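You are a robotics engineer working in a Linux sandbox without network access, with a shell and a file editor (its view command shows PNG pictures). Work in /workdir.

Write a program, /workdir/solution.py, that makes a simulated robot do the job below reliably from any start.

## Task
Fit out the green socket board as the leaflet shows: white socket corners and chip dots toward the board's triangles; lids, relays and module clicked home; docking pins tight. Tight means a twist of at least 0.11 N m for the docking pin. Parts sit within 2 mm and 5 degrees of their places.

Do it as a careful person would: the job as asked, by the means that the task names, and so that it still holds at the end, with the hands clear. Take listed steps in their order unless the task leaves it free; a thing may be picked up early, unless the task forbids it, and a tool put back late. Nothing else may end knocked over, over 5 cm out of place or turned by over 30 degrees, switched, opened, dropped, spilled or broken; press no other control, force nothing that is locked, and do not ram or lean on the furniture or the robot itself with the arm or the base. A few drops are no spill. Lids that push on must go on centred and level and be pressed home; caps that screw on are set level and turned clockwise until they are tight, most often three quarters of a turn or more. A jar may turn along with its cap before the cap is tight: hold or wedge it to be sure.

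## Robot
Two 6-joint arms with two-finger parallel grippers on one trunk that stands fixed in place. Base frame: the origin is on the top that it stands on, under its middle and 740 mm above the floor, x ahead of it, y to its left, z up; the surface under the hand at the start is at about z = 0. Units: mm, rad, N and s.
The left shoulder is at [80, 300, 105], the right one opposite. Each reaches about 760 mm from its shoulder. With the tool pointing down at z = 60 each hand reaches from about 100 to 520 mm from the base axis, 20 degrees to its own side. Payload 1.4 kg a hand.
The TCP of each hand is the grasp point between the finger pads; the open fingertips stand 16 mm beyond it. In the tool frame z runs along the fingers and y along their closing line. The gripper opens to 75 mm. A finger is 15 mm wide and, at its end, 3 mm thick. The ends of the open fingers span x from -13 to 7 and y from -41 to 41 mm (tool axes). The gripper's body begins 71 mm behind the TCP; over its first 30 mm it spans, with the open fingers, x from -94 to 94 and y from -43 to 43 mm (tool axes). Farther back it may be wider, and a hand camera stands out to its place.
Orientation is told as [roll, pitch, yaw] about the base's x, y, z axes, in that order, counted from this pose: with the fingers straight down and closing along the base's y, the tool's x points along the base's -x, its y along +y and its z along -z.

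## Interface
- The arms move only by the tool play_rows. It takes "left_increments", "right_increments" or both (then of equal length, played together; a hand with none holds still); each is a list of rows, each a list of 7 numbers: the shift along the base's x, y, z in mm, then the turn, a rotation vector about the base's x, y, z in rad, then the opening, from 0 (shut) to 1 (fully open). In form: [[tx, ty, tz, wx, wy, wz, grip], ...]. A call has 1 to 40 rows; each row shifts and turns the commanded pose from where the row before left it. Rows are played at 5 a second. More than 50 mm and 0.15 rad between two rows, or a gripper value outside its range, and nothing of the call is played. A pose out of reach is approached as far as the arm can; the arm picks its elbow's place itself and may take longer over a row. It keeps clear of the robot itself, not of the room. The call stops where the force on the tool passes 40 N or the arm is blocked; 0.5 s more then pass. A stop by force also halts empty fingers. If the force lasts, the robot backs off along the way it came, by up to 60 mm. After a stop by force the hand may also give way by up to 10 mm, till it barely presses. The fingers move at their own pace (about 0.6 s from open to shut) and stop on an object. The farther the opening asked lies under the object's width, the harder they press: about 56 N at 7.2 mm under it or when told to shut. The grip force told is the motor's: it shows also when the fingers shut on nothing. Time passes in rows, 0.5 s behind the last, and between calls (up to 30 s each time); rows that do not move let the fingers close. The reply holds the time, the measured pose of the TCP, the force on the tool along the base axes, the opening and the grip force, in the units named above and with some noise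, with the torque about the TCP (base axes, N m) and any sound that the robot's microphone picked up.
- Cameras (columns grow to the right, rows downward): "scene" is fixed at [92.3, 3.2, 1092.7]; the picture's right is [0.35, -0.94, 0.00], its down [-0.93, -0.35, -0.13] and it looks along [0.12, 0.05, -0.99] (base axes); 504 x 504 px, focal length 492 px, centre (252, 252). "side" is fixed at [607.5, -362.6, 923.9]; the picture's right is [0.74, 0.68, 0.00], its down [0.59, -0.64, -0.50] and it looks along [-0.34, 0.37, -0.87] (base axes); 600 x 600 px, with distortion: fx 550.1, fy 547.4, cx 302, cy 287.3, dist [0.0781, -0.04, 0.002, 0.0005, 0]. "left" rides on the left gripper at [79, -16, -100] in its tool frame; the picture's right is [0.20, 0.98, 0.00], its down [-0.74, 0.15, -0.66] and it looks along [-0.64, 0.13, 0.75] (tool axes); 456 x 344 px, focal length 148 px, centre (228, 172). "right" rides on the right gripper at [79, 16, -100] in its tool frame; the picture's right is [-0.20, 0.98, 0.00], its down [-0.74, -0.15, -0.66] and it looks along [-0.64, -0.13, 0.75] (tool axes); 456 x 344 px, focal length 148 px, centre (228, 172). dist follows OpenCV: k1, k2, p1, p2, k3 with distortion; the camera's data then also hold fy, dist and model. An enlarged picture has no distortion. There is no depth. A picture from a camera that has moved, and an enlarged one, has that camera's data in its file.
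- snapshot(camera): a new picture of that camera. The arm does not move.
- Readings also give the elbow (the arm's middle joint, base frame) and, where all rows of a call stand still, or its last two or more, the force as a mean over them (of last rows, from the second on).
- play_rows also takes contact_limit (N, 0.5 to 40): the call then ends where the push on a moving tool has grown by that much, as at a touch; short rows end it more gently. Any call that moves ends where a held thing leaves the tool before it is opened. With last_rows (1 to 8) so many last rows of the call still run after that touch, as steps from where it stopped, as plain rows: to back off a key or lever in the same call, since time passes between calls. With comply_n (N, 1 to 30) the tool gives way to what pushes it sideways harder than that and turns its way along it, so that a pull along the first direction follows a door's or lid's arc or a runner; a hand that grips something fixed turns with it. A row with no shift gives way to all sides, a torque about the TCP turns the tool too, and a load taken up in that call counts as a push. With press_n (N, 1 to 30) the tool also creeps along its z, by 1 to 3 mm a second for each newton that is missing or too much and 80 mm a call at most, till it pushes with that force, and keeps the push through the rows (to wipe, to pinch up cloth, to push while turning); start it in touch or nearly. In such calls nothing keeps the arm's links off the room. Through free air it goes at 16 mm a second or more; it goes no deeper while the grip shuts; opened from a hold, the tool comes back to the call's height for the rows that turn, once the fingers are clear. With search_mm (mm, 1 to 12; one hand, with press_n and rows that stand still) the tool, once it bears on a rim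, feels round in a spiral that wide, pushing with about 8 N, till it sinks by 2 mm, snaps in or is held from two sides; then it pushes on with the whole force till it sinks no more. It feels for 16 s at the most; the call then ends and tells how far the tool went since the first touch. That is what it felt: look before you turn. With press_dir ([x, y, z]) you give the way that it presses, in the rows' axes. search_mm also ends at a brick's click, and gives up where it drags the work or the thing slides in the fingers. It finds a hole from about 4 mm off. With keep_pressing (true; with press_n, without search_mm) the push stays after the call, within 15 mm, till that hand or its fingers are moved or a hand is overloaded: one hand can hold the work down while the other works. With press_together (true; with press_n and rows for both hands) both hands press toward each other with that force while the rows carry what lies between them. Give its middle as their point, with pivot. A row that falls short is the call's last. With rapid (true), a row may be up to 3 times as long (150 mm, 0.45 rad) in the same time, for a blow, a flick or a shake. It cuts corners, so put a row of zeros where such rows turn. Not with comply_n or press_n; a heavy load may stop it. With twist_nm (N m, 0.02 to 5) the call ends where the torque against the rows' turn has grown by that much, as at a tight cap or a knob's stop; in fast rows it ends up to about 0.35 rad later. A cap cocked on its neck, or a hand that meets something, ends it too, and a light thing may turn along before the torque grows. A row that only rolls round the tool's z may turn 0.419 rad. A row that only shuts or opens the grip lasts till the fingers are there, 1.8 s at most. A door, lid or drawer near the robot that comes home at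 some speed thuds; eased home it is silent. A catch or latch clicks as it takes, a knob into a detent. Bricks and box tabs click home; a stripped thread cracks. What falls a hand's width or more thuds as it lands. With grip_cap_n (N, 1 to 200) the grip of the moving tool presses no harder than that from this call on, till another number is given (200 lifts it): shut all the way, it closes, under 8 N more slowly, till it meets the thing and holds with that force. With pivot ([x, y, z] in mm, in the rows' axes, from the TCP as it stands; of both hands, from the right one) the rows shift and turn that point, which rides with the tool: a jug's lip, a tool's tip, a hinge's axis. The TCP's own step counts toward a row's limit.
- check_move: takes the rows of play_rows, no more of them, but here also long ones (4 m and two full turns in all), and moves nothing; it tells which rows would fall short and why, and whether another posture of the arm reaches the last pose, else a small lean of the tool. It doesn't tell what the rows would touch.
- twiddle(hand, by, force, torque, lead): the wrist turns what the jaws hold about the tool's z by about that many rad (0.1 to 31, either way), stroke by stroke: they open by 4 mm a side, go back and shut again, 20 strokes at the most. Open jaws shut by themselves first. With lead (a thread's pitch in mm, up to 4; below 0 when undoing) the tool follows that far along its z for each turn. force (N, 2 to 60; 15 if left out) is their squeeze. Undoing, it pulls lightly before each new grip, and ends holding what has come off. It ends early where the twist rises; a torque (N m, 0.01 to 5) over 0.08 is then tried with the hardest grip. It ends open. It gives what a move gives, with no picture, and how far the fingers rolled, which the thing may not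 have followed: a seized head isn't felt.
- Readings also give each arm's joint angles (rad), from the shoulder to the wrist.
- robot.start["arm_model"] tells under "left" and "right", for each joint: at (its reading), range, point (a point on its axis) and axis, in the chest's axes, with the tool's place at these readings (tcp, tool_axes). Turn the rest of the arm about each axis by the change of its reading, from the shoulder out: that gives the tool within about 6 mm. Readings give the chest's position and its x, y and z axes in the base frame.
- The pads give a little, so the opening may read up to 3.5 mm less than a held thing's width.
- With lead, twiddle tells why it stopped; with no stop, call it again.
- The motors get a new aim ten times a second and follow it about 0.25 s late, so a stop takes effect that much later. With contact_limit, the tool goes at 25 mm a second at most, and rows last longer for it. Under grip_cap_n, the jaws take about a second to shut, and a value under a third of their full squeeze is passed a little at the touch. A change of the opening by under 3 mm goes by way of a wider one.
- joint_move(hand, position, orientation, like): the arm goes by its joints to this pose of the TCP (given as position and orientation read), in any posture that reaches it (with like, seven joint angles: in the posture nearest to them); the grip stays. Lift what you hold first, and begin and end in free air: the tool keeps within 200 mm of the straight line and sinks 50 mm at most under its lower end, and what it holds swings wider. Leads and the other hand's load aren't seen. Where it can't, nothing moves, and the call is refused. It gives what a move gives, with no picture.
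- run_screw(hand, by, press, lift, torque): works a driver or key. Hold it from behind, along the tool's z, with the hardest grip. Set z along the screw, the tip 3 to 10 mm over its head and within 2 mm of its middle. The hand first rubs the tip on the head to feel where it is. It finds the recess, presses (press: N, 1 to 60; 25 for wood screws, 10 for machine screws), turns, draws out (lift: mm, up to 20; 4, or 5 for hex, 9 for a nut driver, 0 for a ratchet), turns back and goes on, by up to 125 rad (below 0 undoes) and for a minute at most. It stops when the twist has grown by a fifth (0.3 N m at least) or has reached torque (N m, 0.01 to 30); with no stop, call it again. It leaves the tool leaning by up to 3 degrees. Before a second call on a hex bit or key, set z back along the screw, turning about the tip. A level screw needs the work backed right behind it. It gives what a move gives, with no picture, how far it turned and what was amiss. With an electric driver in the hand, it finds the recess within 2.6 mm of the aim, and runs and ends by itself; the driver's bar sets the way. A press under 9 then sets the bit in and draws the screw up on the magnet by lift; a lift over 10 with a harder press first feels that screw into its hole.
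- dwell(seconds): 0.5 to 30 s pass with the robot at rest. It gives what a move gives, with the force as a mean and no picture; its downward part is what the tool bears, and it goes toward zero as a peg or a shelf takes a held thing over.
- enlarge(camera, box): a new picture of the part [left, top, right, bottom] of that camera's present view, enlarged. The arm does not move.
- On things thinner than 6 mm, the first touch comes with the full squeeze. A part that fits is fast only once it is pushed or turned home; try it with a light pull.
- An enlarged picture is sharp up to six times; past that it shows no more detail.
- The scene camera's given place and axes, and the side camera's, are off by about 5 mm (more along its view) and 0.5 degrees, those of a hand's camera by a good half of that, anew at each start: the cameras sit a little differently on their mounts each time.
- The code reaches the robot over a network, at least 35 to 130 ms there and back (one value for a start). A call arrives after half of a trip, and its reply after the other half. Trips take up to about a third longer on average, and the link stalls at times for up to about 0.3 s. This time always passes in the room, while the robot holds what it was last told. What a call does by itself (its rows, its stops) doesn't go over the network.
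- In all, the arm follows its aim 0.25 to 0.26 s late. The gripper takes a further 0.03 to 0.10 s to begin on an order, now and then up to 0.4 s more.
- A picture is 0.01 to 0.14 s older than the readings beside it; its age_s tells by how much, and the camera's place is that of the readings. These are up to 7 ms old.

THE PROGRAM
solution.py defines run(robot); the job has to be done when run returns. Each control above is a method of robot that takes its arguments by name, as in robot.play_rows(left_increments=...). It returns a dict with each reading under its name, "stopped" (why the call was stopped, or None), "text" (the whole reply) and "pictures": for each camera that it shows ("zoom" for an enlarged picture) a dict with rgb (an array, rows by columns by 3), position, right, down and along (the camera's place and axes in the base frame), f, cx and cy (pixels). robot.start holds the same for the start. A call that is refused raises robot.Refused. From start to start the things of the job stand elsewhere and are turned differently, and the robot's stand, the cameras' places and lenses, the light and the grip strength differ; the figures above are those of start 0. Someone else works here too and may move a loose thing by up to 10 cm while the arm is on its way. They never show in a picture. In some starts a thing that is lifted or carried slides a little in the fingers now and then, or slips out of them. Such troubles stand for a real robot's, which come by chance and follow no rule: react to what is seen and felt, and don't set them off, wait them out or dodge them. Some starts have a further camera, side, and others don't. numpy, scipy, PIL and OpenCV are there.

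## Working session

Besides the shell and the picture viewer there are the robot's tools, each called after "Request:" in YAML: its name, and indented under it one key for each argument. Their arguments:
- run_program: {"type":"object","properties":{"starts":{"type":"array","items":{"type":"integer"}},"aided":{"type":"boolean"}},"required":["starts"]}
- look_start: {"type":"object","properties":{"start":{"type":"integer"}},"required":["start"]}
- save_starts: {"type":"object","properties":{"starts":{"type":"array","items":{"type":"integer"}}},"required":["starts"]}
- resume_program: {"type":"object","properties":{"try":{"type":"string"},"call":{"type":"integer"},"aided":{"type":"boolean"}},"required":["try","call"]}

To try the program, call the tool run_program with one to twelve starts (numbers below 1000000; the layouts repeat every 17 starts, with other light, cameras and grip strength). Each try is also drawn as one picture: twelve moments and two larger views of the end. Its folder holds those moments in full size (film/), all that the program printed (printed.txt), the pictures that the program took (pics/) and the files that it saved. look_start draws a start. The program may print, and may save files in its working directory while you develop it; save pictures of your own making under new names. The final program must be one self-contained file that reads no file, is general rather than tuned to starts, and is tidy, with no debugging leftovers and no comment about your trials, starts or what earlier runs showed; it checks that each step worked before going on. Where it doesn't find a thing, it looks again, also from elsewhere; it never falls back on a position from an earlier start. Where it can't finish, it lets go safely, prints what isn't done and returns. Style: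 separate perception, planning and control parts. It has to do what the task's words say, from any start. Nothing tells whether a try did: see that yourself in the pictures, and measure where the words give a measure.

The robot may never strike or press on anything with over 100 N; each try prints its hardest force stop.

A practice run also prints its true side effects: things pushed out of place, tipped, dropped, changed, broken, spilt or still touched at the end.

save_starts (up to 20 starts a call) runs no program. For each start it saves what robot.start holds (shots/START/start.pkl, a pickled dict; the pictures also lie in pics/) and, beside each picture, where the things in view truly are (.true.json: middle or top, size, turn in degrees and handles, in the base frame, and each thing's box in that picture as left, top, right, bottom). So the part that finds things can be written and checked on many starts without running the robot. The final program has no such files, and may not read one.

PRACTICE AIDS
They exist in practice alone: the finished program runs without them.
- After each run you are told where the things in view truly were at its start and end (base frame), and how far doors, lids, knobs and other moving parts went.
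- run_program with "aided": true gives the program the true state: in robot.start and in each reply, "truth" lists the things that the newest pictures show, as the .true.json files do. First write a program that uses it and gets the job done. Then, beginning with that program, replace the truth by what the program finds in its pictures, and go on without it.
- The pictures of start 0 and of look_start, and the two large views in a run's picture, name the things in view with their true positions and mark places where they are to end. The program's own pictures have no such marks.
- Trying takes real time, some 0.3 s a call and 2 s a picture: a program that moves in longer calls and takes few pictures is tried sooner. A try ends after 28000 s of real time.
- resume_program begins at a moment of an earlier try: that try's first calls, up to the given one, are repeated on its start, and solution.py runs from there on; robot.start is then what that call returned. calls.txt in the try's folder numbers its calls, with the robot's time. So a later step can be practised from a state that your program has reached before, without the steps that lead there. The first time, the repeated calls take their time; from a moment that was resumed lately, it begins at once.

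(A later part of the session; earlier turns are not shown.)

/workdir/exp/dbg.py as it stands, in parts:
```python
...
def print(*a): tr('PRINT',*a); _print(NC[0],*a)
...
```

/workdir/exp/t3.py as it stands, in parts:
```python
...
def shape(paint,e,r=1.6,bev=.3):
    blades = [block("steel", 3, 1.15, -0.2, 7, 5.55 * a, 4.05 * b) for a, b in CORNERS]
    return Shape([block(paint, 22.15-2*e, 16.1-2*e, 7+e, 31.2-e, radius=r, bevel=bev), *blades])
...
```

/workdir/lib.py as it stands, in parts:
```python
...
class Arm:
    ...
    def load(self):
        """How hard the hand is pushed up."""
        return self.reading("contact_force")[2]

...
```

View /tmp/s.png

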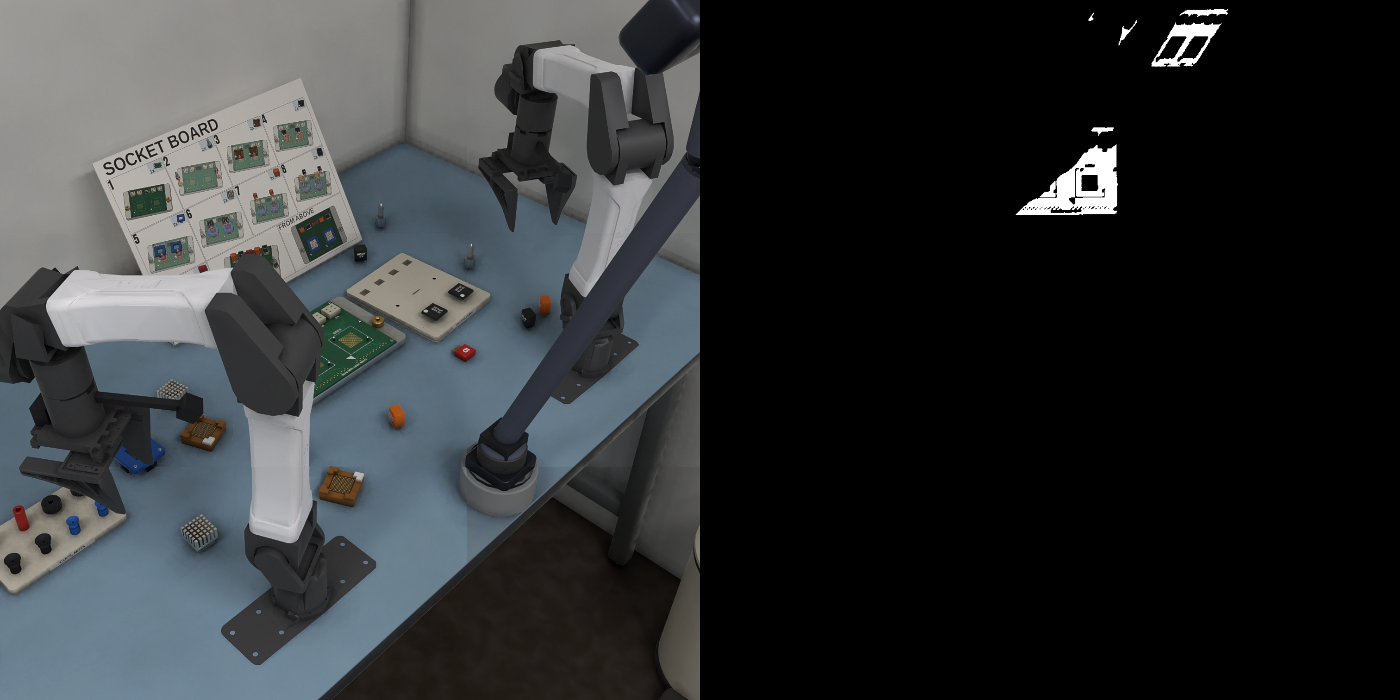

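Request:
save_starts:
  starts: [17,18,19,20,21,22,23,24,25,26,27,28,29,30,31,32,33,34,35,36]

```text
shots/17: start.pkl, pics/000_scene.true.json, pics/000_right.true.json, pics/000_left.true.json, pics/000_side.true.json
shots/18: start.pkl, pics/000_scene.true.json, pics/000_right.true.json, pics/000_left.true.json, pics/000_side.true.json
shots/19: start.pkl, pics/000_scene.true.json, pics/000_right.true.json, pics/000_left.true.json, pics/000_side.true.json
shots/20: start.pkl, pics/000_scene.true.json, pics/000_right.true.json, pics/000_left.true.json, pics/000_side.true.json
shots/21: start.pkl, pics/000_scene.true.json, pics/000_right.true.json, pics/000_left.true.json, pics/000_side.true.json
shots/22: start.pkl, pics/000_scene.true.json, pics/000_right.true.json, pics/000_left.true.json, pics/000_side.true.json
shots/23: start.pkl, pics/000_scene.true.json, pics/000_right.true.json, pics/000_left.true.json, pics/000_side.true.json
shots/24: start.pkl, pics/000_scene.true.json, pics/000_right.true.json, pics/000_left.true.json, pics/000_side.true.json
shots/25: start.pkl, pics/000_scene.true.json, pics/000_right.true.json, pics/000_left.true.json, pics/000_side.true.json
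shots/26: start.pkl, pics/000_scene.true.json, pics/000_right.true.json, pics/000_left.true.json, pics/000_side.true.json
shots/27: start.pkl, pics/000_scene.true.json, pics/000_right.true.json, pics/000_left.true.json, pics/000_side.true.json
shots/28: start.pkl, pics/000_scene.true.json, pics/000_right.true.json, pics/000_left.true.json, pics/000_side.true.json
shots/29: start.pkl, pics/000_scene.true.json, pics/000_right.true.json, pics/000_left.true.json, pics/000_side.true.json
shots/30: start.pkl, pics/000_scene.true.json, pics/000_right.true.json, pics/000_left.true.json, pics/000_side.true.json
shots/31: start.pkl, pics/000_scene.true.json, pics/000_right.true.json, pics/000_left.true.json, pics/000_side.true.json
shots/32: start.pkl, pics/000_scene.true.json, pics/000_right.true.json, pics/000_left.true.json, pics/000_side.true.json
shots/33: start.pkl, pics/000_scene.true.json, pics/000_right.true.json, pics/000_left.true.json, pics/000_side.true.json
shots/34: start.pkl, pics/000_scene.true.json, pics/000_right.true.json, pics/000_left.true.json, pics/000_side.true.json
shots/35: start.pkl, pics/000_scene.true.json, pics/000_right.true.json, pics/000_left.true.json, pics/000_side.true.json
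shots/36: start.pkl, pics/000_scene.true.json, pics/000_right.true.json, pics/000_left.true.json, pics/000_side.true.json
```

Request:
save_starts:
  starts: [37,38,39,40,41,42,43,44,45,46,47,48,49,50,51,52,53,54,55,56]

```text
shots/37: start.pkl, pics/000_scene.true.json, pics/000_right.true.json, pics/000_left.true.json, pics/000_side.true.json
shots/38: start.pkl, pics/000_scene.true.json, pics/000_right.true.json, pics/000_left.true.json, pics/000_side.true.json
shots/39: start.pkl, pics/000_scene.true.json, pics/000_right.true.json, pics/000_left.true.json, pics/000_side.true.json
shots/40: start.pkl, pics/000_scene.true.json, pics/000_right.true.json, pics/000_left.true.json, pics/000_side.true.json
shots/41: start.pkl, pics/000_scene.true.json, pics/000_right.true.json, pics/000_left.true.json, pics/000_side.true.json
shots/42: start.pkl, pics/000_scene.true.json, pics/000_right.true.json, pics/000_left.true.json, pics/000_side.true.json
shots/43: start.pkl, pics/000_scene.true.json, pics/000_right.true.json, pics/000_left.true.json, pics/000_side.true.json
shots/44: start.pkl, pics/000_scene.true.json, pics/000_right.true.json, pics/000_left.true.json, pics/000_side.true.json
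shots/45: start.pkl, pics/000_scene.true.json, pics/000_right.true.json, pics/000_left.true.json, pics/000_side.true.json
shots/46: start.pkl, pics/000_scene.true.json, pics/000_right.true.json, pics/000_left.true.json, pics/000_side.true.json
shots/47: start.pkl, pics/000_scene.true.json, pics/000_right.true.json, pics/000_left.true.json, pics/000_side.true.json
shots/48: start.pkl, pics/000_scene.true.json, pics/000_right.true.json, pics/000_left.true.json, pics/000_side.true.json
shots/49: start.pkl, pics/000_scene.true.json, pics/000_right.true.json, pics/000_left.true.json, pics/000_side.true.json
shots/50: start.pkl, pics/000_scene.true.json, pics/000_right.true.json, pics/000_left.true.json, pics/000_side.true.json
shots/51: start.pkl, pics/000_scene.true.json, pics/000_right.true.json, pics/000_left.true.json, pics/000_side.true.json
shots/52: start.pkl, pics/000_scene.true.json, pics/000_right.true.json, pics/000_left.true.json, pics/000_side.true.json
shots/53: start.pkl, pics/000_scene.true.json, pics/000_right.true.json, pics/000_left.true.json, pics/000_side.true.json
shots/54: start.pkl, pics/000_scene.true.json, pics/000_right.true.json, pics/000_left.true.json, pics/000_side.true.json
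shots/55: start.pkl, pics/000_scene.true.json, pics/000_right.true.json, pics/000_left.true.json, pics/000_side.true.json
shots/56: start.pkl, pics/000_scene.true.json, pics/000_right.true.json, pics/000_left.true.json, pics/000_side.true.json
```

Request:
save_starts:
  starts: [57,58,59,60,61,62,63,64,65,66,67,68,69,70,71,72,73,74,75,76]

```text
shots/57: start.pkl, pics/000_scene.true.json, pics/000_right.true.json, pics/000_left.true.json, pics/000_side.true.json
shots/58: start.pkl, pics/000_scene.true.json, pics/000_right.true.json, pics/000_left.true.json, pics/000_side.true.json
shots/59: start.pkl, pics/000_scene.true.json, pics/000_right.true.json, pics/000_left.true.json, pics/000_side.true.json
shots/60: start.pkl, pics/000_scene.true.json, pics/000_right.true.json, pics/000_left.true.json, pics/000_side.true.json
shots/61: start.pkl, pics/000_scene.true.json, pics/000_right.true.json, pics/000_left.true.json, pics/000_side.true.json
shots/62: start.pkl, pics/000_scene.true.json, pics/000_right.true.json, pics/000_left.true.json, pics/000_side.true.json
shots/63: start.pkl, pics/000_scene.true.json, pics/000_right.true.json, pics/000_left.true.json, pics/000_side.true.json
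shots/64: start.pkl, pics/000_scene.true.json, pics/000_right.true.json, pics/000_left.true.json, pics/000_side.true.json
shots/65: start.pkl, pics/000_scene.true.json, pics/000_right.true.json, pics/000_left.true.json, pics/000_side.true.json
shots/66: start.pkl, pics/000_scene.true.json, pics/000_right.true.json, pics/000_left.true.json, pics/000_side.true.json
shots/67: start.pkl, pics/000_scene.true.json, pics/000_right.true.json, pics/000_left.true.json, pics/000_side.true.json
shots/68: start.pkl, pics/000_scene.true.json, pics/000_right.true.json, pics/000_left.true.json, pics/000_side.true.json
shots/69: start.pkl, pics/000_scene.true.json, pics/000_right.true.json, pics/000_left.true.json, pics/000_side.true.json
shots/70: start.pkl, pics/000_scene.true.json, pics/000_right.true.json, pics/000_left.true.json, pics/000_side.true.json
shots/71: start.pkl, pics/000_scene.true.json, pics/000_right.true.json, pics/000_left.true.json, pics/000_side.true.json
shots/72: start.pkl, pics/000_scene.true.json, pics/000_right.true.json, pics/000_left.true.json, pics/000_side.true.json
shots/73: start.pkl, pics/000_scene.true.json, pics/000_right.true.json, pics/000_left.true.json, pics/000_side.true.json
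shots/74: start.pkl, pics/000_scene.true.json, pics/000_right.true.json, pics/000_left.true.json, pics/000_side.true.json
shots/75: start.pkl, pics/000_scene.true.json, pics/000_right.true.json, pics/000_left.true.json, pics/000_side.true.json
shots/76: start.pkl, pics/000_scene.true.json, pics/000_right.true.json, pics/000_left.true.json, pics/000_side.true.json
```

```bash
cd /workdir; cat > exp/cams.py <<'E'
import pickle,numpy as np
for s in range(77):
    D=pickle.load(open(f'/workdir/shots/{s}/start.pkl','rb')); P=D['pictures']; c=P['scene']; d=P.get('side')
    print(s,s%17,np.round(c['position']).astype(int),round(c['f']),c['rgb'].shape[:2],'dist' if c.get('dist') else '','|',(np.round(d['position']).astype(int),round(d['f']),d['rgb'].shape[:2]) if d else None,'|',P['left']['rgb'].shape[:2],round(P['left']['f']),np.round(D['left_position']).astype(int))
E
python3 exp/cams.py | tr -s ' ' | sed 's/array//'
```

```text
0 0 [ 92 3 1093] 492 (504, 504) | (([ 608, -363, 924]), 550, (600, 600)) | (344, 456) 148 [399 298 131]
1 1 [ 336 -64 1086] 490 (504, 504) | (([ -53, 1202, 401]), 826, (600, 600)) | (344, 456) 148 [399 298 122]
2 2 [ -75 211 1399] 682 (504, 504) | (([-130, 593, 805]), 655, (600, 600)) | (344, 456) 148 [397 298 132]
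3 3 [ -28 240 1035] 499 (504, 504) | (([-532, 960, 1305]), 826, (600, 600)) | (344, 456) 148 [399 298 131]
4 4 [ 591 34 1431] 668 (504, 504) | (([-209, 921, 971]), 826, (600, 600)) | (344, 456) 148 [400 298 115]
5 5 [ 75 6 1045] 451 (504, 504) | (([-376, 602, 1114]), 826, (600, 600)) | (344, 456) 148 [398 298 132]
6 6 [-132 -43 1024] 548 (504, 504) | (([ -61, 693, 1202]), 819, (600, 600)) | (344, 456) 148 [397 298 132]
7 7 [ 65 -126 1036] 470 (504, 504) | (([-176, 604, 748]), 708, (600, 600)) | (344, 456) 148 [399 298 133]
8 8 [ 18 137 1010] 545 (504, 504) | (([-159, 845, 871]), 826, (600, 600)) | (344, 456) 148 [399 298 121]
9 9 [ -99 34 1041] 686 (504, 504) | (([-426, 726, 994]), 825, (600, 600)) | (344, 456) 148 [398 298 134]
10 10 [ 127 73 1072] 458 (504, 504) | (([-102, 793, 1050]), 826, (600, 600)) | (344, 456) 148 [399 298 117]
11 11 [-138 -333 1344] 613 (504, 504) | (([-246, 573, 1177]), 826, (600, 600)) | (344, 456) 148 [399 298 122]
12 12 [ -13 87 1028] 539 (504, 504) | (([ -68, 749, 1098]), 826, (600, 600)) | (344, 456) 148 [400 298 122]
13 13 [ 94 -47 1063] 442 (504, 504) | (([-388, 826, 886]), 826, (600, 600)) | (344, 456) 148 [399 298 129]
14 14 [-173 -180 1381] 692 (504, 504) | (([-159, 756, 1070]), 826, (600, 600)) | (344, 456) 148 [399 298 131]
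15 15 [-83 -6 994] 508 (504, 504) | (([514, 28, 994]), 630, (600, 600)) | (344, 456) 148 [398 298 132]
16 16 [ 624 13 1412] 692 (504, 504) | (([-169, 1024, 990]), 826, (600, 600)) | (344, 456) 148 [400 298 110]
17 0 [ 95 -78 1084] 482 (504, 504) | (([ 30, 765, 1223]), 809, (600, 600)) | (344, 456) 148 [398 298 131]
18 1 [ -63 -29 1027] 503 (504, 504) | (([-126, 648, 1189]), 826, (600, 600)) | (344, 456) 148 [399 298 122]
19 2 [ -46 158 1049] 491 (504, 504) | (([-138, -425, 909]), 526, (600, 600)) | (344, 456) 148 [397 298 132]
20 3 [ 50 261 1044] 485 (504, 504) | (([-460, 789, 885]), 826, (600, 600)) | (344, 456) 148 [399 298 131]
21 4 [ 529 -29 1085] 479 (504, 504) | (([-254, 881, 990]), 826, (600, 600)) | (344, 456) 148 [400 298 115]
22 5 [ 38 -80 1032] 540 (504, 504) | (([575, 591, 728]), 609, (600, 600)) | (344, 456) 148 [398 298 132]
23 6 [ 51 18 1081] 557 (504, 504) | (([-191, 754, 1110]), 826, (600, 600)) | (344, 456) 148 [397 298 132]
24 7 [ 10 -89 1029] 466 (504, 504) | (([-162, 706, 1160]), 792, (600, 600)) | (344, 456) 148 [398 298 133]
25 8 [ 127 -107 1068] 506 (504, 504) | (([-189, 682, 1037]), 826, (600, 600)) | (344, 456) 148 [399 298 121]
26 9 [ -31 -34 1064] 690 (504, 504) | (([-282, 496, 765]), 588, (600, 600)) | (344, 456) 148 [398 298 134]
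27 10 [ -6 46 1046] 469 (504, 504) | (([ -40, 676, 1170]), 826, (600, 600)) | (344, 456) 148 [400 298 117]
28 11 [ 452 -286 1408] 597 (504, 504) | (([-377, 709, 993]), 826, (600, 600)) | (344, 456) 148 [399 298 122]
29 12 [ 41 68 1044] 529 (504, 504) | (([-268, 675, 1073]), 826, (600, 600)) | (344, 456) 148 [400 298 122]
30 13 [ 88 -97 1056] 438 (504, 504) | (([-158, 769, 1100]), 826, (600, 600)) | (344, 456) 148 [399 298 129]
31 14 [ -67 112 1036] 574 (504, 504) | (([-64, 632, 707]), 601, (600, 600)) | (344, 456) 148 [399 298 131]
32 15 [ -30 22 1012] 465 (504, 504) | (([ 578, 761, 1067]), 759, (600, 600)) | (344, 456) 148 [398 298 132]
33 16 [ 477 -176 1050] 490 (504, 504) | (([-374, 1149, 627]), 825, (600, 600)) | (344, 456) 148 [400 298 110]
34 0 [ -68 -76 1041] 502 (504, 504) | (([ 533, 895, 1105]), 826, (600, 600)) | (344, 456) 148 [399 298 131]
35 1 [ -6 -29 1047] 499 (504, 504) | (([-156, 556, 765]), 601, (600, 600)) | (344, 456) 148 [399 298 122]
36 2 [-136 148 1021] 517 (504, 504) | (([-362, 761, 1031]), 826, (600, 600)) | (344, 456) 148 [397 298 132]
37 3 [ 106 136 1087] 449 (504, 504) | (([-132, -523, 913]), 526, (600, 600)) | (344, 456) 148 [399 298 131]
38 4 [-464 760 963] 692 (504, 504) | (([530, 605, 835]), 546, (600, 600)) | (344, 456) 148 [400 298 115]
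39 5 [ -6 -112 1018] 528 (504, 504) | (([-258, 591, 697]), 602, (600, 600)) | (344, 456) 148 [398 298 131]
40 6 [ 113 -11 1090] 513 (504, 504) | (([-115, 790, 1111]), 808, (600, 600)) | (344, 456) 148 [397 298 132]
41 7 [ 54 -161 1025] 477 (504, 504) | (([ 594, -391, 870]), 523, (600, 600)) | (344, 456) 148 [399 298 133]
42 8 [ 101 47 1051] 444 (504, 504) | (([ 564, -542, 900]), 622, (600, 600)) | (344, 456) 148 [399 298 121]
43 9 [ 16 46 1077] 659 (504, 504) | (([-425, 860, 852]), 795, (600, 600)) | (344, 456) 148 [398 298 134]
44 10 [ 92 63 1068] 477 (504, 504) | (([-316, 519, 608]), 548, (600, 600)) | (344, 456) 148 [399 298 117]
45 11 [ -72 -306 1372] 623 (504, 504) | (([ 6, 618, 783]), 654, (600, 600)) | (344, 456) 148 [399 298 122]
46 12 [ 8 127 1028] 537 (504, 504) | (([-191, 780, 1021]), 826, (600, 600)) | (344, 456) 148 [400 298 122]
47 13 [ 108 -126 1055] 445 (504, 504) | (([-396, 790, 918]), 826, (600, 600)) | (344, 456) 148 [399 298 129]
48 14 [-208 -278 1357] 692 (504, 504) | (([-220, 756, 1042]), 826, (600, 600)) | (344, 456) 148 [399 298 131]
49 15 [ 67 30 1035] 408 (504, 504) | (([ 574, 287, 1310]), 810, (600, 600)) | (344, 456) 148 [398 298 132]
50 16 [ -66 -97 1052] 536 (504, 504) | (([-636, 1477, 637]), 826, (600, 600)) | (344, 456) 148 [400 298 110]
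51 0 [ -30 -95 1051] 498 (504, 504) | (([612, 558, 874]), 549, (600, 600)) | (344, 456) 148 [399 298 131]
52 1 [ 382 -92 1079] 506 (504, 504) | (([ 79, 883, 315]), 561, (600, 600)) | (344, 456) 148 [399 298 122]
53 2 [ 73 -136 1073] 471 (504, 504) | (([-287, 632, 645]), 645, (600, 600)) | (344, 456) 148 [397 298 132]
54 3 [ 98 244 1057] 487 (504, 504) | (([-514, 632, 995]), 826, (600, 600)) | (344, 456) 148 [399 298 124]
55 4 [ 550 -28 1078] 480 (504, 504) | (([ 61, 612, 875]), 654, (600, 600)) | (344, 456) 148 [400 298 115]
56 5 [ 44 -84 1032] 534 (504, 504) | (([-277, 671, 1123]), 826, (600, 600)) | (344, 456) 148 [398 298 132]
57 6 [-136 36 1023] 570 (504, 504) | (([262, 568, 899]), 653, (600, 600)) | (344, 456) 148 [397 298 132]
58 7 [ 104 -21 1059] 458 (504, 504) | (([ 33, 852, 531]), 617, (600, 600)) | (344, 456) 148 [398 298 133]
59 8 [ 128 -100 1068] 467 (504, 504) | (([-324, 774, 845]), 826, (600, 600)) | (344, 456) 148 [399 298 121]
60 9 [ -14 -74 1067] 541 (504, 504) | (([-562, 717, 868]), 826, (600, 600)) | (344, 456) 148 [398 298 134]
61 10 [ -64 -29 1031] 480 (504, 504) | (([-440, 648, 970]), 816, (600, 600)) | (344, 456) 148 [399 298 117]
62 11 [ 378 60 1088] 454 (504, 504) | (([-129, 739, 1114]), 826, (600, 600)) | (344, 456) 148 [399 298 122]
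63 12 [ 33 126 1034] 537 (504, 504) | (([-473, 618, 975]), 826, (600, 600)) | (344, 456) 148 [400 298 122]
64 13 [ -46 -134 1381] 632 (504, 504) | (([-474, 788, 838]), 826, (600, 600)) | (344, 456) 148 [399 298 129]
65 14 [-272 -190 1345] 692 (504, 504) | (([-374, 705, 996]), 826, (600, 600)) | (344, 456) 148 [399 298 131]
66 15 [ 110 22 1041] 434 (504, 504) | (([-303, 553, 1138]), 826, (600, 600)) | (344, 456) 148 [398 298 132]
67 16 [ 452 -162 1061] 491 (504, 504) | (([-117, -356, 926]), 744, (600, 600)) | (344, 456) 148 [400 298 110]
68 0 [ -55 -99 1411] 692 (504, 504) | (([ 353, 390, 1411]), 826, (600, 600)) | (344, 456) 148 [399 298 131]
69 1 [ -44 -15 1034] 508 (504, 504) | (([-400, 798, 1475]), 826, (600, 600)) | (344, 456) 148 [399 298 122]
70 2 [ -74 196 1401] 688 (504, 504) | (([-459, 693, 1020]), 826, (600, 600)) | (344, 456) 148 [397 298 132]
71 3 [ 96 195 1072] 461 (504, 504) | (([-231, 615, 665]), 645, (600, 600)) | (344, 456) 148 [399 298 124]
72 4 [ 559 44 1072] 456 (504, 504) | (([-305, 840, 1002]), 826, (600, 600)) | (344, 456) 148 [400 298 116]
73 5 [ 42 -123 1025] 516 (504, 504) | (([-240, 683, 1132]), 826, (600, 600)) | (344, 456) 148 [398 298 132]
74 6 [ -81 -93 1040] 516 (504, 504) | (([621, 592, 756]), 593, (600, 600)) | (344, 456) 148 [397 298 131]
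75 7 [ -68 -119 998] 480 (504, 504) | (([596, -37, 998]), 629, (600, 600)) | (344, 456) 148 [399 298 134]
76 8 [ 102 195 1011] 500 (504, 504) | (([-145, 767, 974]), 826, (600, 600)) | (344, 456) 148 [399 298 122]
```

```bash
cd /workdir && grep -v "fit_\|search_shape\|_measure" runs/025_start34/trace.txt | awk '$1>=545' | cut -c1-170 | grep -v "STATE\|refused" | sed -n '1,16p;100,260p'
```

```text
 549 work (lid on site 1, lid on site 2)
 563  choose (lid on site 1, lid on site 2)
 563  = choose (lid[452 371 9], lid on site 1, Acc(left w55 gap6 lean8 at[452 371 -0] c1.0))  
 563  pick lid[452 371 9] Acc(left w55 gap6 lean8 at[452 371 -0] c1.0)
 563   SETBACK the left arm finds no free way
 563  PRINT Setback: the left arm finds no free way.
 574  choose (lid on site 1, lid on site 2)
 574  = choose (lid[452 371 9], lid on site 1, Acc(left w55 gap6 lean8 at[452 371 -0] c1.0))  
 574  pick lid[452 371 9] Acc(left w55 gap6 lean8 at[452 371 -0] c1.0)
 574   SETBACK the left arm finds no free way
 574  PRINT Setback: the left arm finds no free way.
 585  choose (lid on site 1, lid on site 2)
 585  = choose (lid[452 371 9], lid on site 1, Acc(left w55 gap6 lean8 at[452 371 -0] c1.0))  
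 585  pick lid[452 371 9] Acc(left w55 gap6 lean8 at[452 371 -0] c1.0)
 585   SETBACK the left arm finds no free way
 585  PRINT Setback: the left arm finds no free way.
 841  pick heat sink[529 402 13] Acc(left w32 gap6 lean8 at[529 402 -0] c1.2)
 848     recognise 0.61 len 4672 (0, 0, 1)
 856   = take True F[-6 -0 -0] w30.8 
 859  = pick left  
 859  set_down left Acc(left w32 gap6 lean8 at[225 15 0] c6.7)
 883  choose (heat sink on site 1)
 883  = choose (heat sink[225 15 14], heat sink on site 1, Acc(left w32 gap6 lean8 at[225 15 0] c1.1))  
 883  pick heat sink[225 15 14] Acc(left w32 gap6 lean8 at[225 15 0] c1.1)
 887     recognise 0.68 len 4455 (0, 0, 1)
 891   = take True F[-1 0 0] w31.0 
 894  = pick left  
 894  mount left heat sink on site 1 Acc(left w32 gap6 lean8 at[338 115 33] c0.3 mounts)
 898   _insert left heat sink on site 1 [338.1 115.3 32.9] [335.8 115.3 92.6]
 907    = _slide_home True re 0.0 F[-1 -2 4] w31.0 
 907   = _insert False  
 908   SEATED heat sink along -0.0 across -0.0 h 1.0 re 0.0 sz -0.72 [-0.6 -0.4 -0.2] F[-1 -2 4] w31.0
 913 = work None  cpu 29s
 913 work (orange relay in K1, orange relay in K3)
 926  choose (orange relay in K1, orange relay in K3)
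 926  = choose (orange relay[478 -126 16], orange relay in K3, Acc(right w16 gap6 lean16 at[478 -126 0] c0.9))  cpu 5s
 926  pick orange relay[478 -126 16] Acc(right w16 gap6 lean16 at[478 -126 0] c0.9)
 930     recognise 0.64 len 636 (0, 0, 1)
 936   = take True F[-1 0 1] w15.2 
 939  = pick right  
 939  mount right orange relay in K3 Acc(right w16 gap6 lean17 at[408 38 19] c0.0 mounts)
 943   _insert right orange relay in K3 [408.3 38.4 18.8] [408.0 35.6 82.9]
 949      !!  {'heard': 'snap'}
 952    = press None F[3 4 11] w15.1 
 952    = _click_home True re 3.2 F[3 4 11] w15.1 
 952   = _insert True  
 954   SEATED orange relay along -0.5 across -0.2 h 0.8 re 3.2 sz -0.62 [0.2 -0.3 -0.0] F[-6 -5 4] w15.1
 970  choose (orange relay in K1)
 970  = choose (orange relay[494 -40 16], orange relay in K1, Acc(left w16 gap6 lean32 at[494 -40 0] c1.9))  
 970  pick orange relay[494 -40 16] Acc(left w16 gap6 lean32 at[494 -40 0] c1.9)
 974     recognise 0.69 len 642 (0, 0, 1)
 980   = take True F[3 -2 1] w15.3 
 983  = pick left  
 983  mount left orange relay in K1 Acc(left w16 gap6 lean32 at[408 141 19] c0.0 mounts)
 987   _insert left orange relay in K1 [408.0 141.4 18.8] [407.9 145.0 82.6]
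 999      !!  {'heard': 'snap'}
1002    = press None F[-4 3 4] w15.3 
1002    = _click_home True re 3.2 F[-4 3 4] w15.3 
1002   = _insert True  
1003   SEATED orange relay along -0.7 across 0.2 h 0.9 re 3.2 sz -0.41 [-0.1 -1.1 0.5] F[-4 3 4] w15.3
1006 = work None  cpu 11s
1006 work (black relay in K2, black relay in K4)
1019  choose (black relay in K2, black relay in K4)
1019  = choose (black relay[556 -240 16], black relay in K4, Acc(right w16 gap6 lean24 at[556 -239 0] c1.4))  cpu 5s
1019  pick black relay[556 -240 16] Acc(right w16 gap6 lean24 at[556 -239 0] c1.4)
1023     recognise 0.69 len 630 (0, 0, 1)
1030   = take True F[-4 -0 1] w15.0 
1033  = pick right  
1033  mount right black relay in K4 Acc(right w16 gap6 lean24 at[408 5 19] c0.0 mounts)
1037   _insert right black relay in K4 [408.3 5.4 18.8] [408.4 -0.2 82.9]
1049      !!  {'heard': 'snap'}
1052    = press None F[-5 -4 7] w15.0 
1052    = _click_home True re 3.2 F[-5 -4 7] w15.0 
1052   = _insert True  
1054   SEATED black relay along 0.8 across 0.4 h 0.4 re 3.2 sz -0.50 [1.3 0.7 0.4] F[-4 -4 4] w15.0
1070  choose (black relay in K2)
1070  = choose (black relay[272 -58 11](1, 0, 0), black relay in K2, Acc(left w16 gap2 lean40 at[275 -73 11] c6.1))  
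1070  pick black relay[272 -58 11](1, 0, 0) Acc(left w16 gap2 lean40 at[275 -73 11] c6.1)
1074     recognise 0.58 len 691 (1, 0, 0)
1077     recognise 0.64 len 682 (1, 0, 0)
1084   = take True F[-2 1 -0] w14.9 
1087  = pick left  
1087  mount left black relay in K2 Acc(left w16 gap6 lean50 at[408 108 19] c0.1 mounts)
1092   _insert left black relay in K2 [408.1 108.4 18.8] [408.2 120.0 84.2]
1108    = press None F[-0 0 10] w14.9 
1108    = _click_home False re 3.2 F[-0 0 10] w14.9 
1116    = _comes_free True re 3.2 F[5 -5 2] w14.9 
1129      !!  {'the left tool went since the first touch': [-1.9, 5.2, -0.9]}
1130    = press None F[6 -1 6] w14.9 
1130    = _click_home False re 4.5 F[6 -1 6] w14.9 
1138    = _comes_free True re 4.5 F[3 -8 2] w14.9 
1151      !!  {'the left tool went since the first touch': [0.8, 3.5, -1.3]}
1154    = press None F[-2 3 7] w14.9 
1154    = _click_home False re 5.4 F[-2 3 7] w14.9 
1162    = _comes_free True re 5.4 F[0 -4 -2] w14.9 
1175      !!  {'the left tool went since the first touch': [-1.6, 5.7, -2.1]}
1176    = press None F[4 -3 6] w14.9 
1176    = _click_home False re 7.0 F[4 -3 6] w14.9 
1182    = _comes_free True re 7.0 F[2 -8 -2] w14.9 
1195      !!  {'the left tool went since the first touch': [0.2, 3.0, -0.2]}
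1196    = press None F[-1 -5 5] w14.9 
1196    = _click_home False re 9.1 F[-1 -5 5] w14.9 
1202    = _comes_free True re 9.1 F[2 -8 -3] w14.9 
1215      !!  {'the left tool went since the first touch': [-1.1, 3.4, -0.2]}
1216    = press None F[0 -0 4] w14.9 
1216    = _click_home False re 9.1 F[0 -0 4] w14.9 
1222    = _comes_free True re 9.1 F[2 -6 -3] w14.9 
1235      !!  {'the left tool went since the first touch': [-0.3, 1.1, -1.6]}
1236    = press None F[1 -0 7] w14.9 
1236    = _click_home False re 8.6 F[1 -0 7] w14.9 
1244    = _comes_free True re 8.6 F[2 -8 -1] w14.9 
1245      !!  {'heard': 'snap, pop'}
1245    SETBACK the black relay in K2 does not go in
1245   SETBACK the black relay in K2 does not go in
1245  PRINT Setback: the black relay in K2 does not go in.
1247  set_down left Acc(left w16 gap6 lean33 at[240 0 11] c0.0)
1250     !!  {'heard': 'pop'}
1269  = move_board None [364.3 92.0] 
1269  GONE black relay[225 0 11](1, 0, 0)
1269  found black relay[403 93 33](0, 0, -1) | missing [] spare 0
1269  choose (black relay in K2)
1269  = choose (black relay[403 93 33](0, 0, -1), black relay in K2, Acc(left w16 gap6 lean0 at[403 93 48] c13.1))  
1269  pick black relay[403 93 33](0, 0, -1) Acc(left w16 gap6 lean0 at[403 93 48] c13.1)
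1273     recognise 0.39 len 689 (0, 0, 1)
1273   SETBACK the black relay is not where it was
1273  PRINT Setback: the black relay is not where it was.
1286  missing ['black relay']
1297  found black relay[400 87 33] | missing [] spare 0
1297  choose (black relay in K2)
1297  = choose (black relay[400 87 33], black relay in K2, Acc(left w16 gap6 lean8 at[400 87 17] c1.0))  
1297  pick black relay[400 87 33] Acc(left w16 gap6 lean8 at[400 87 17] c1.0)
1301     recognise 0.37 len 146 (0, 0, 1)
1301  choose (black relay in K2)
1301  = choose (black relay[410 78 33], black relay in K2, Acc(left w16 gap6 lean0 at[410 78 17] c0.6))  
1301  pick black relay[410 78 33] Acc(left w16 gap6 lean0 at[410 78 17] c0.6)
1305     recognise 0.53 len 218 (0, 0, 1)
1308     recognise 0.70 len 140 (0, 0, 1)
1312   = take True F[4 -3 1] w15.2 
1314     !!  {'heard': 'pop'}
1315  = pick left  
1315  mount left black relay in K2 Acc(left w16 gap6 lean2 at[412 128 19] c0.0 mounts)
1319   _insert left black relay in K2 [411.6 128.0 18.8] [412.6 129.0 81.9]
1335    = press None F[-6 3 4] w15.2 
1335    = _click_home False re 5.0 F[-6 3 4] w15.2 
1343    = _comes_free True re 5.0 F[-5 3 -2] w15.2 
1353      !!  {'the left tool went since the first touch': [1.3, -1.0, 1.1]}
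1354    = press None F[-6 6 6] w15.2 
1354    = _click_home False re 5.0 F[-6 6 6] w15.2 
1360    = _comes_free True re 5.0 F[-3 3 -2] w15.2 
1373      !!  {'the left tool went since the first touch': [1.0, -0.1, 0.3]}
1374    = press None F[-8 5 4] w15.2 
1374    = _click_home False re 6.3 F[-8 5 4] w15.2 
1382    = _comes_free True re 6.3 F[5 -4 -1] w15.2 
1395      !!  {'the left tool went since the first touch': [-2.2, 3.3, -3.9]}
1396    = press None F[-1 2 6] w15.2 
1396    = _click_home False re 6.3 F[-1 2 6] w15.2 
1404    = _comes_free True re 6.3 F[-6 5 -1] w15.2 
1412      !!  {'the left tool went since the first touch': [1.1, -0.9, 1.0]}
1413    = press None F[-6 4 6] w15.2 
1413    = _click_home False re 6.3 F[-6 4 6] w15.2 
1421    = _comes_free True re 6.3 F[6 -4 -0] w15.2 
1433      !! stopped in row 8 (left hand): it sank and bears again, or is held from two sides; the commanded pose is now the measured one {'the left tool went since the f
1434    = press None F[1 -2 5] w15.2 
1434    = _click_home False re 6.3 F[1 -2 5] w15.2 
1436    = _comes_free True re 6.3 F[-3 2 -1] w15.2 
1449      !! stopped in row 8 (left hand): it sank and bears again, or is held from two sides; the commanded pose is now the measured one {'the left tool went since the f
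1449    = press None F[-6 3 -0] w15.2 
1449    = _click_home False re 6.3 F[-6 3 -0] w15.2 
1457    = _comes_free True re 6.3 F[-2 2 -2] w15.2 
1458    SETBACK the black relay in K2 does not go in
1458   SETBACK the black relay in K2 does not go in
1458  PRINT Setback: the black relay in K2 does not go in.
1459  set_down left Acc(left w16 gap6 lean7 at[225 0 0] c0.3)
1485  GONE black relay[225 0 16]
1485  found black relay[241 -8 16] | missing [] spare 0
1485  choose (black relay in K2)
1485  = choose (black relay[241 -8 16], black relay in K2, Acc(left w16 gap6 lean8 at[241 -8 0] c0.6))  
```

View /workdir/runs/025_start34/film.png

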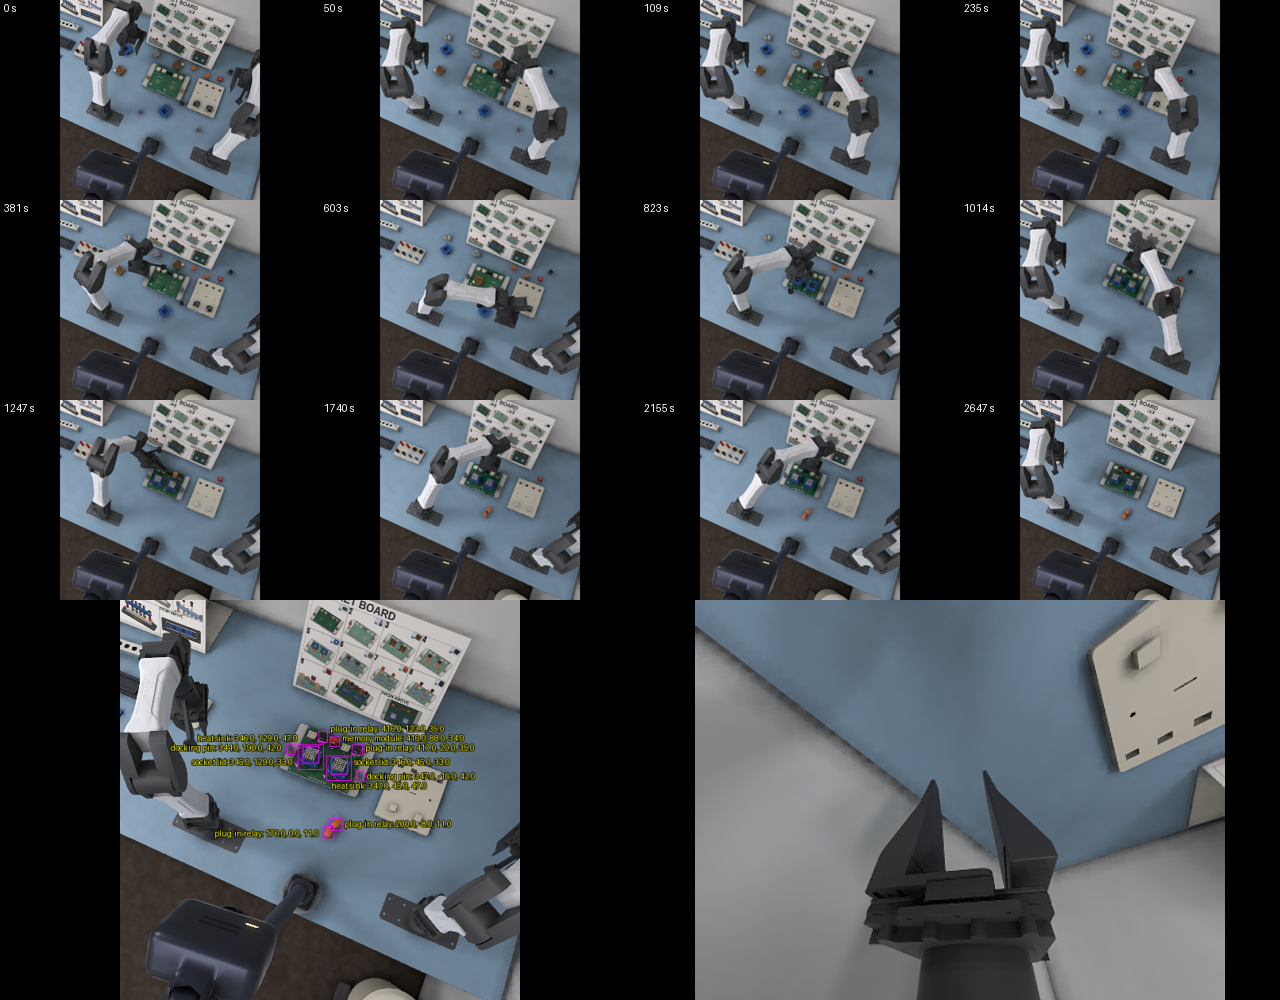

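```bash
cd /workdir && awk '$1>=1070 && $1<=1132' runs/025_start34/trace.txt | cut -c1-150; ls runs/025_start34/o1[0-3]*.jpg | tr '\n' ' ' | sed 's/runs.025_start34.//g' | cut -c1-1500; cat sh.py
```

```text
1070  choose (black relay in K2)
1070  = choose (black relay[272 -58 11](1, 0, 0), black relay in K2, Acc(left w16 gap2 lean40 at[275 -73 11] c6.1))  
1070  pick black relay[272 -58 11](1, 0, 0) Acc(left w16 gap2 lean40 at[275 -73 11] c6.1)
1074     fit_resting 0.57 len 692 [2.7 -1.0 -0.2][-0.1 -0.3 2.5]
1074     recognise 0.58 len 691 (1, 0, 0)
1077     fit_resting 0.64 len 681 [-1.3 -2.2 -0.2][-0.3 0.3 -0.8]
1077     recognise 0.64 len 682 (1, 0, 0)
1084   = take True F[-2 1 -0] w14.9 
1087     fit_held 0.64 len 479 [-0.6 3.0 1.0][-0.1 -0.1 0.0]
1087  = pick left  
1087  mount left black relay in K2 Acc(left w16 gap6 lean50 at[408 108 19] c0.1 mounts)
1092   _insert left black relay in K2 [408.1 108.4 18.8] [408.2 120.0 84.2]
1093      fit_held 0.72 len 406 [0.3 0.4 1.7][-0.1 0.1 0.3]
1093      fit_board 0.81 len 1199 [0.6 2.9 -0.3][0.1 -0.2 0.3]
1093    = _measure [408.5 111.5 18.7] OFF [-0.8 -2.7 14.6][-0.2 0.6 -0.2] F[-0 -1 1] w14.8 
1095      fit_held 0.70 len 402 [0.0 0.0 -0.0][0.1 -0.2 0.2]
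1095      fit_board 0.64 len 1117 [0.8 -0.6 -0.7][0.0 -0.2 0.3]
1095    = _measure [408.6 108.1 18.3] OFF [-0.4 1.5 13.9][-0.8 -0.3 -0.0] F[-1 0 2] w14.8 
1097      fit_held 0.72 len 400 [-0.0 -0.1 0.1][-0.1 0.3 -0.5]
1097      fit_board 0.69 len 1052 [0.1 2.4 0.2][0.4 -0.6 -0.3]
1097    = _measure [408.2 110.5 19.7] OFF [-0.1 -3.6 11.8][-1.8 0.5 -0.1] F[-1 1 5] w14.8 
1099      fit_held 0.71 len 401 [-0.0 0.1 0.1][0.2 -0.1 0.2]
1099      fit_board 0.68 len 1167 [0.2 1.2 -1.0][0.0 -0.2 0.3]
1099    = _measure [408.1 109.9 18.0] OFF [0.3 -1.0 13.6][-0.4 -0.3 -0.3] F[1 -1 1] w14.8 
1101      fit_held 0.67 len 400 [-0.0 -0.1 -0.1][-0.1 -0.0 0.0]
1101      fit_board 0.66 len 1054 [0.5 -1.6 -1.4][0.1 -0.1 0.3]
1101    = _measure [408.4 107.1 17.6] OFF [0.5 2.2 13.4][-0.7 -0.5 -0.3] F[-0 -1 6] w14.8 
1104      fit_held 0.73 len 401 [-0.0 -0.0 0.0][-0.0 0.2 -0.1]
1104      fit_board 0.55 len 1018 [-0.4 0.6 -1.4][0.1 -0.6 -0.0]
1104    = _measure [407.5 109.0 18.0] OFF [-0.3 -6.3 10.7][-4.9 0.0 -0.5] F[0 3 12] w14.9 
1108    = press None F[-0 0 10] w14.9 
1108    = _click_home False re 3.2 F[-0 0 10] w14.9 
1110      fit_held 0.75 len 389 [0.1 0.0 0.0][-0.0 -0.2 0.1]
1110      fit_board 0.58 len 1044 [0.6 -2.1 -2.1][0.4 -0.1 0.4]
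1110    = _measure [408.5 106.5 17.0] OFF [-0.4 -11.1 7.1][-8.2 -1.0 -1.2] F[-0 0 8] w14.9 
1112      fit_held 0.72 len 389 [-0.0 -0.1 -0.1][0.0 0.0 0.0]
1112      fit_board 0.55 len 886 [-0.2 -0.8 -0.4][0.3 0.2 0.2]
1112    = _measure [407.9 107.7 18.4] OFF [0.4 -11.3 6.1][-7.3 -1.5 -0.9] F[-1 -2 6] w14.9 
1114      fit_held 0.74 len 390 [0.1 -0.0 -0.0][-0.0 -0.1 -0.1]
1114      fit_board 0.46 len 1082 [0.2 -1.8 -1.3][-0.3 0.1 -0.1]
1114    = _measure [408.5 106.7 17.1] OFF [0.1 -9.1 7.6][-5.8 -1.6 -0.6] F[-0 -4 5] w14.9 
1116      fit_held 0.74 len 392 [-0.1 0.0 0.0][-0.0 0.2 0.1]
1116      fit_board 0.53 len 1012 [0.5 -0.4 0.2][0.1 0.2 0.3]
1116    = _measure [408.5 108.3 19.0] OFF [0.2 -9.6 6.0][-5.3 -1.4 -1.0] F[5 -5 2] w14.9 
1116    = _comes_free True re 3.2 F[5 -5 2] w14.9 
1117      fit_held 0.75 len 390 [0.0 0.0 0.1][0.0 -0.1 0.0]
1117      fit_board 0.71 len 1177 [1.5 6.1 -1.1][0.2 -0.2 0.5]
1117    = _measure [409.2 114.8 18.0] OFF [-0.4 -16.1 7.0][-5.4 -1.1 -1.2] F[5 -5 2] w14.9 
1119      fit_held 0.67 len 395 [-0.0 0.0 -0.2][0.1 0.1 -0.2]
1119      fit_board 0.63 len 1209 [1.3 -1.0 -2.3][0.1 -0.1 0.6]
1119    = _measure [409.0 107.9 16.5] OFF [0.1 4.9 9.7][1.1 0.1 -0.5] F[-2 -6 4] w14.9 
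1121      fit_held 0.64 len 391 [0.1 -0.1 -0.4][-0.0 -0.1 -0.5]
1121      fit_board 0.64 len 1158 [0.7 -1.6 -2.2][0.1 -0.0 0.5]
1121    = _measure [408.5 107.2 16.7] OFF [0.3 4.5 8.8][1.8 0.2 -0.7] F[-1 -0 5] w14.9 
1123      fit_held 0.70 len 395 [-0.1 0.0 0.5][-0.0 0.1 0.6]
1123      fit_board 0.65 len 1178 [0.3 1.0 -2.2][-0.0 -0.1 0.4]
1123    = _measure [408.2 109.8 16.7] OFF [0.5 0.5 9.0][1.2 -0.0 0.6] F[4 0 6] w14.9 
1125      fit_held 0.69 len 395 [0.1 -0.1 -0.1][-0.2 -0.2 -0.0]
1125      fit_board 0.66 len 1123 [0.0 -1.2 -2.0][0.0 -0.2 0.3]
1125    = _measure [407.9 107.5 16.9] OFF [0.6 1.8 8.8][1.0 -0.1 0.7] F[-0 1 5] w14.9 
1128      fit_held 0.72 len 391 [-0.1 0.0 0.0][0.1 0.3 -0.0]
1128      fit_board 0.60 len 978 [-0.6 1.0 -1.3][0.1 -0.6 -0.2]
1128    = _measure [407.4 109.3 18.1] OFF [0.2 -3.7 5.6][-0.1 0.5 1.5] F[-3 3 11] w14.9 
1129      !!  {'the left tool went since the first touch': [-1.9, 5.2, -0.9]}
1130    = press None F[6 -1 6] w14.9 
1130    = _click_home False re 4.5 F[6 -1 6] w14.9 
1132      fit_held 0.75 len 390 [-0.0 0.1 0.1][0.1 -0.0 -0.0]
1132      fit_board 0.45 len 862 [-0.3 -0.4 1.2][-0.3 -0.3 -0.3]
1132    = _measure [407.9 107.9 20.1] OFF [-1.0 3.9 4.6][-3.9 -1.9 1.2] F[3 -3 7] w14.9 
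o1003_held.jpg o1023_sting.jpg o1033_held.jpg o1038_held.jpg o1040_held.jpg o1042_held.jpg o1044_held.jpg o1046_held.jpg o1048_held.jpg o1054_held.jpg o1074_sting.jpg o1077_sting.jpg o1087_held.jpg o1093_held.jpg o1095_held.jpg o1097_held.jpg o1099_held.jpg o1101_held.jpg o1104_held.jpg o1110_held.jpg o1112_held.jpg o1114_held.jpg o1116_held.jpg o1117_held.jpg o1119_held.jpg o1121_held.jpg o1123_held.jpg o1125_held.jpg o1128_held.jpg o1132_held.jpg o1134_held.jpg o1136_held.jpg o1138_held.jpg o1139_held.jpg o1141_held.jpg o1143_held.jpg o1145_held.jpg o1147_held.jpg o1150_held.jpg o1156_held.jpg o1158_held.jpg o1160_held.jpg o1162_held.jpg o1163_held.jpg o1165_held.jpg o1167_held.jpg o1169_held.jpg o1171_held.jpg o1174_held.jpg o1178_held.jpg o1180_held.jpg o1182_held.jpg o1183_held.jpg o1185_held.jpg o1187_held.jpg o1189_held.jpg o1191_held.jpg o1194_held.jpg o1198_held.jpg o1200_held.jpg o1202_held.jpg o1203_held.jpg o1205_held.jpg o1207_held.jpg o1209_held.jpg o1211_held.jpg o1214_held.jpg o1218_held.jpg o1220_held.jpg o1222_held.jpg o1223_held.jpg o1225_held.jpg o1227_held.jpg o1229_held.jpg o1231_held.jpg o1234_held.jpg o1238_held.jpg o1240_held.jpg o1242_held.jpg o1244_held.jpg o1251_held.jpg o1273_sting.jpg o1301_sting.jpg o1305_sting.jpg o1308_sting.jpg o1315_held.jpg o1320_held.jpg o1322_held.jpg o1324_held.jpg o1326_held.jpg o1328_held.jpg o1331_held.jpg o1337_held.jpg o1339_held.jpg o1341_held.jpg o1343_held.jpg o1344_held.jpg o1346_held.jpg o1348_held.jpg o1350_he
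import sys,glob
from tools import *
n=int(sys.argv[1].split(':')[0]); d=sorted(glob.glob(f'runs/{n:03d}_start'+(sys.argv[1].split(':')[1] if ':' in sys.argv[1] else '*')))[0]
fs=[f for p in sys.argv[4:] for f in sorted(glob.glob(f'{d}/{p}'))]
sheet([np.array(Image.open(f).convert('RGB')) for f in fs],n=int(sys.argv[2]),scale=float(sys.argv[3]),labels=[f.split('/')[-1][:-4] for f in fs])
```

```bash
cd /workdir && ./py sh.py 25:34 3 0.62 'o1074*' 'o1087*' 'o1093*' 'o1099*' 'o1104*' 'o1110*' 'o1125*' 'o1244*' 'o1251*' 'o1273*' 'o1308*' 'o1315*'
```

```text
(no output)
```

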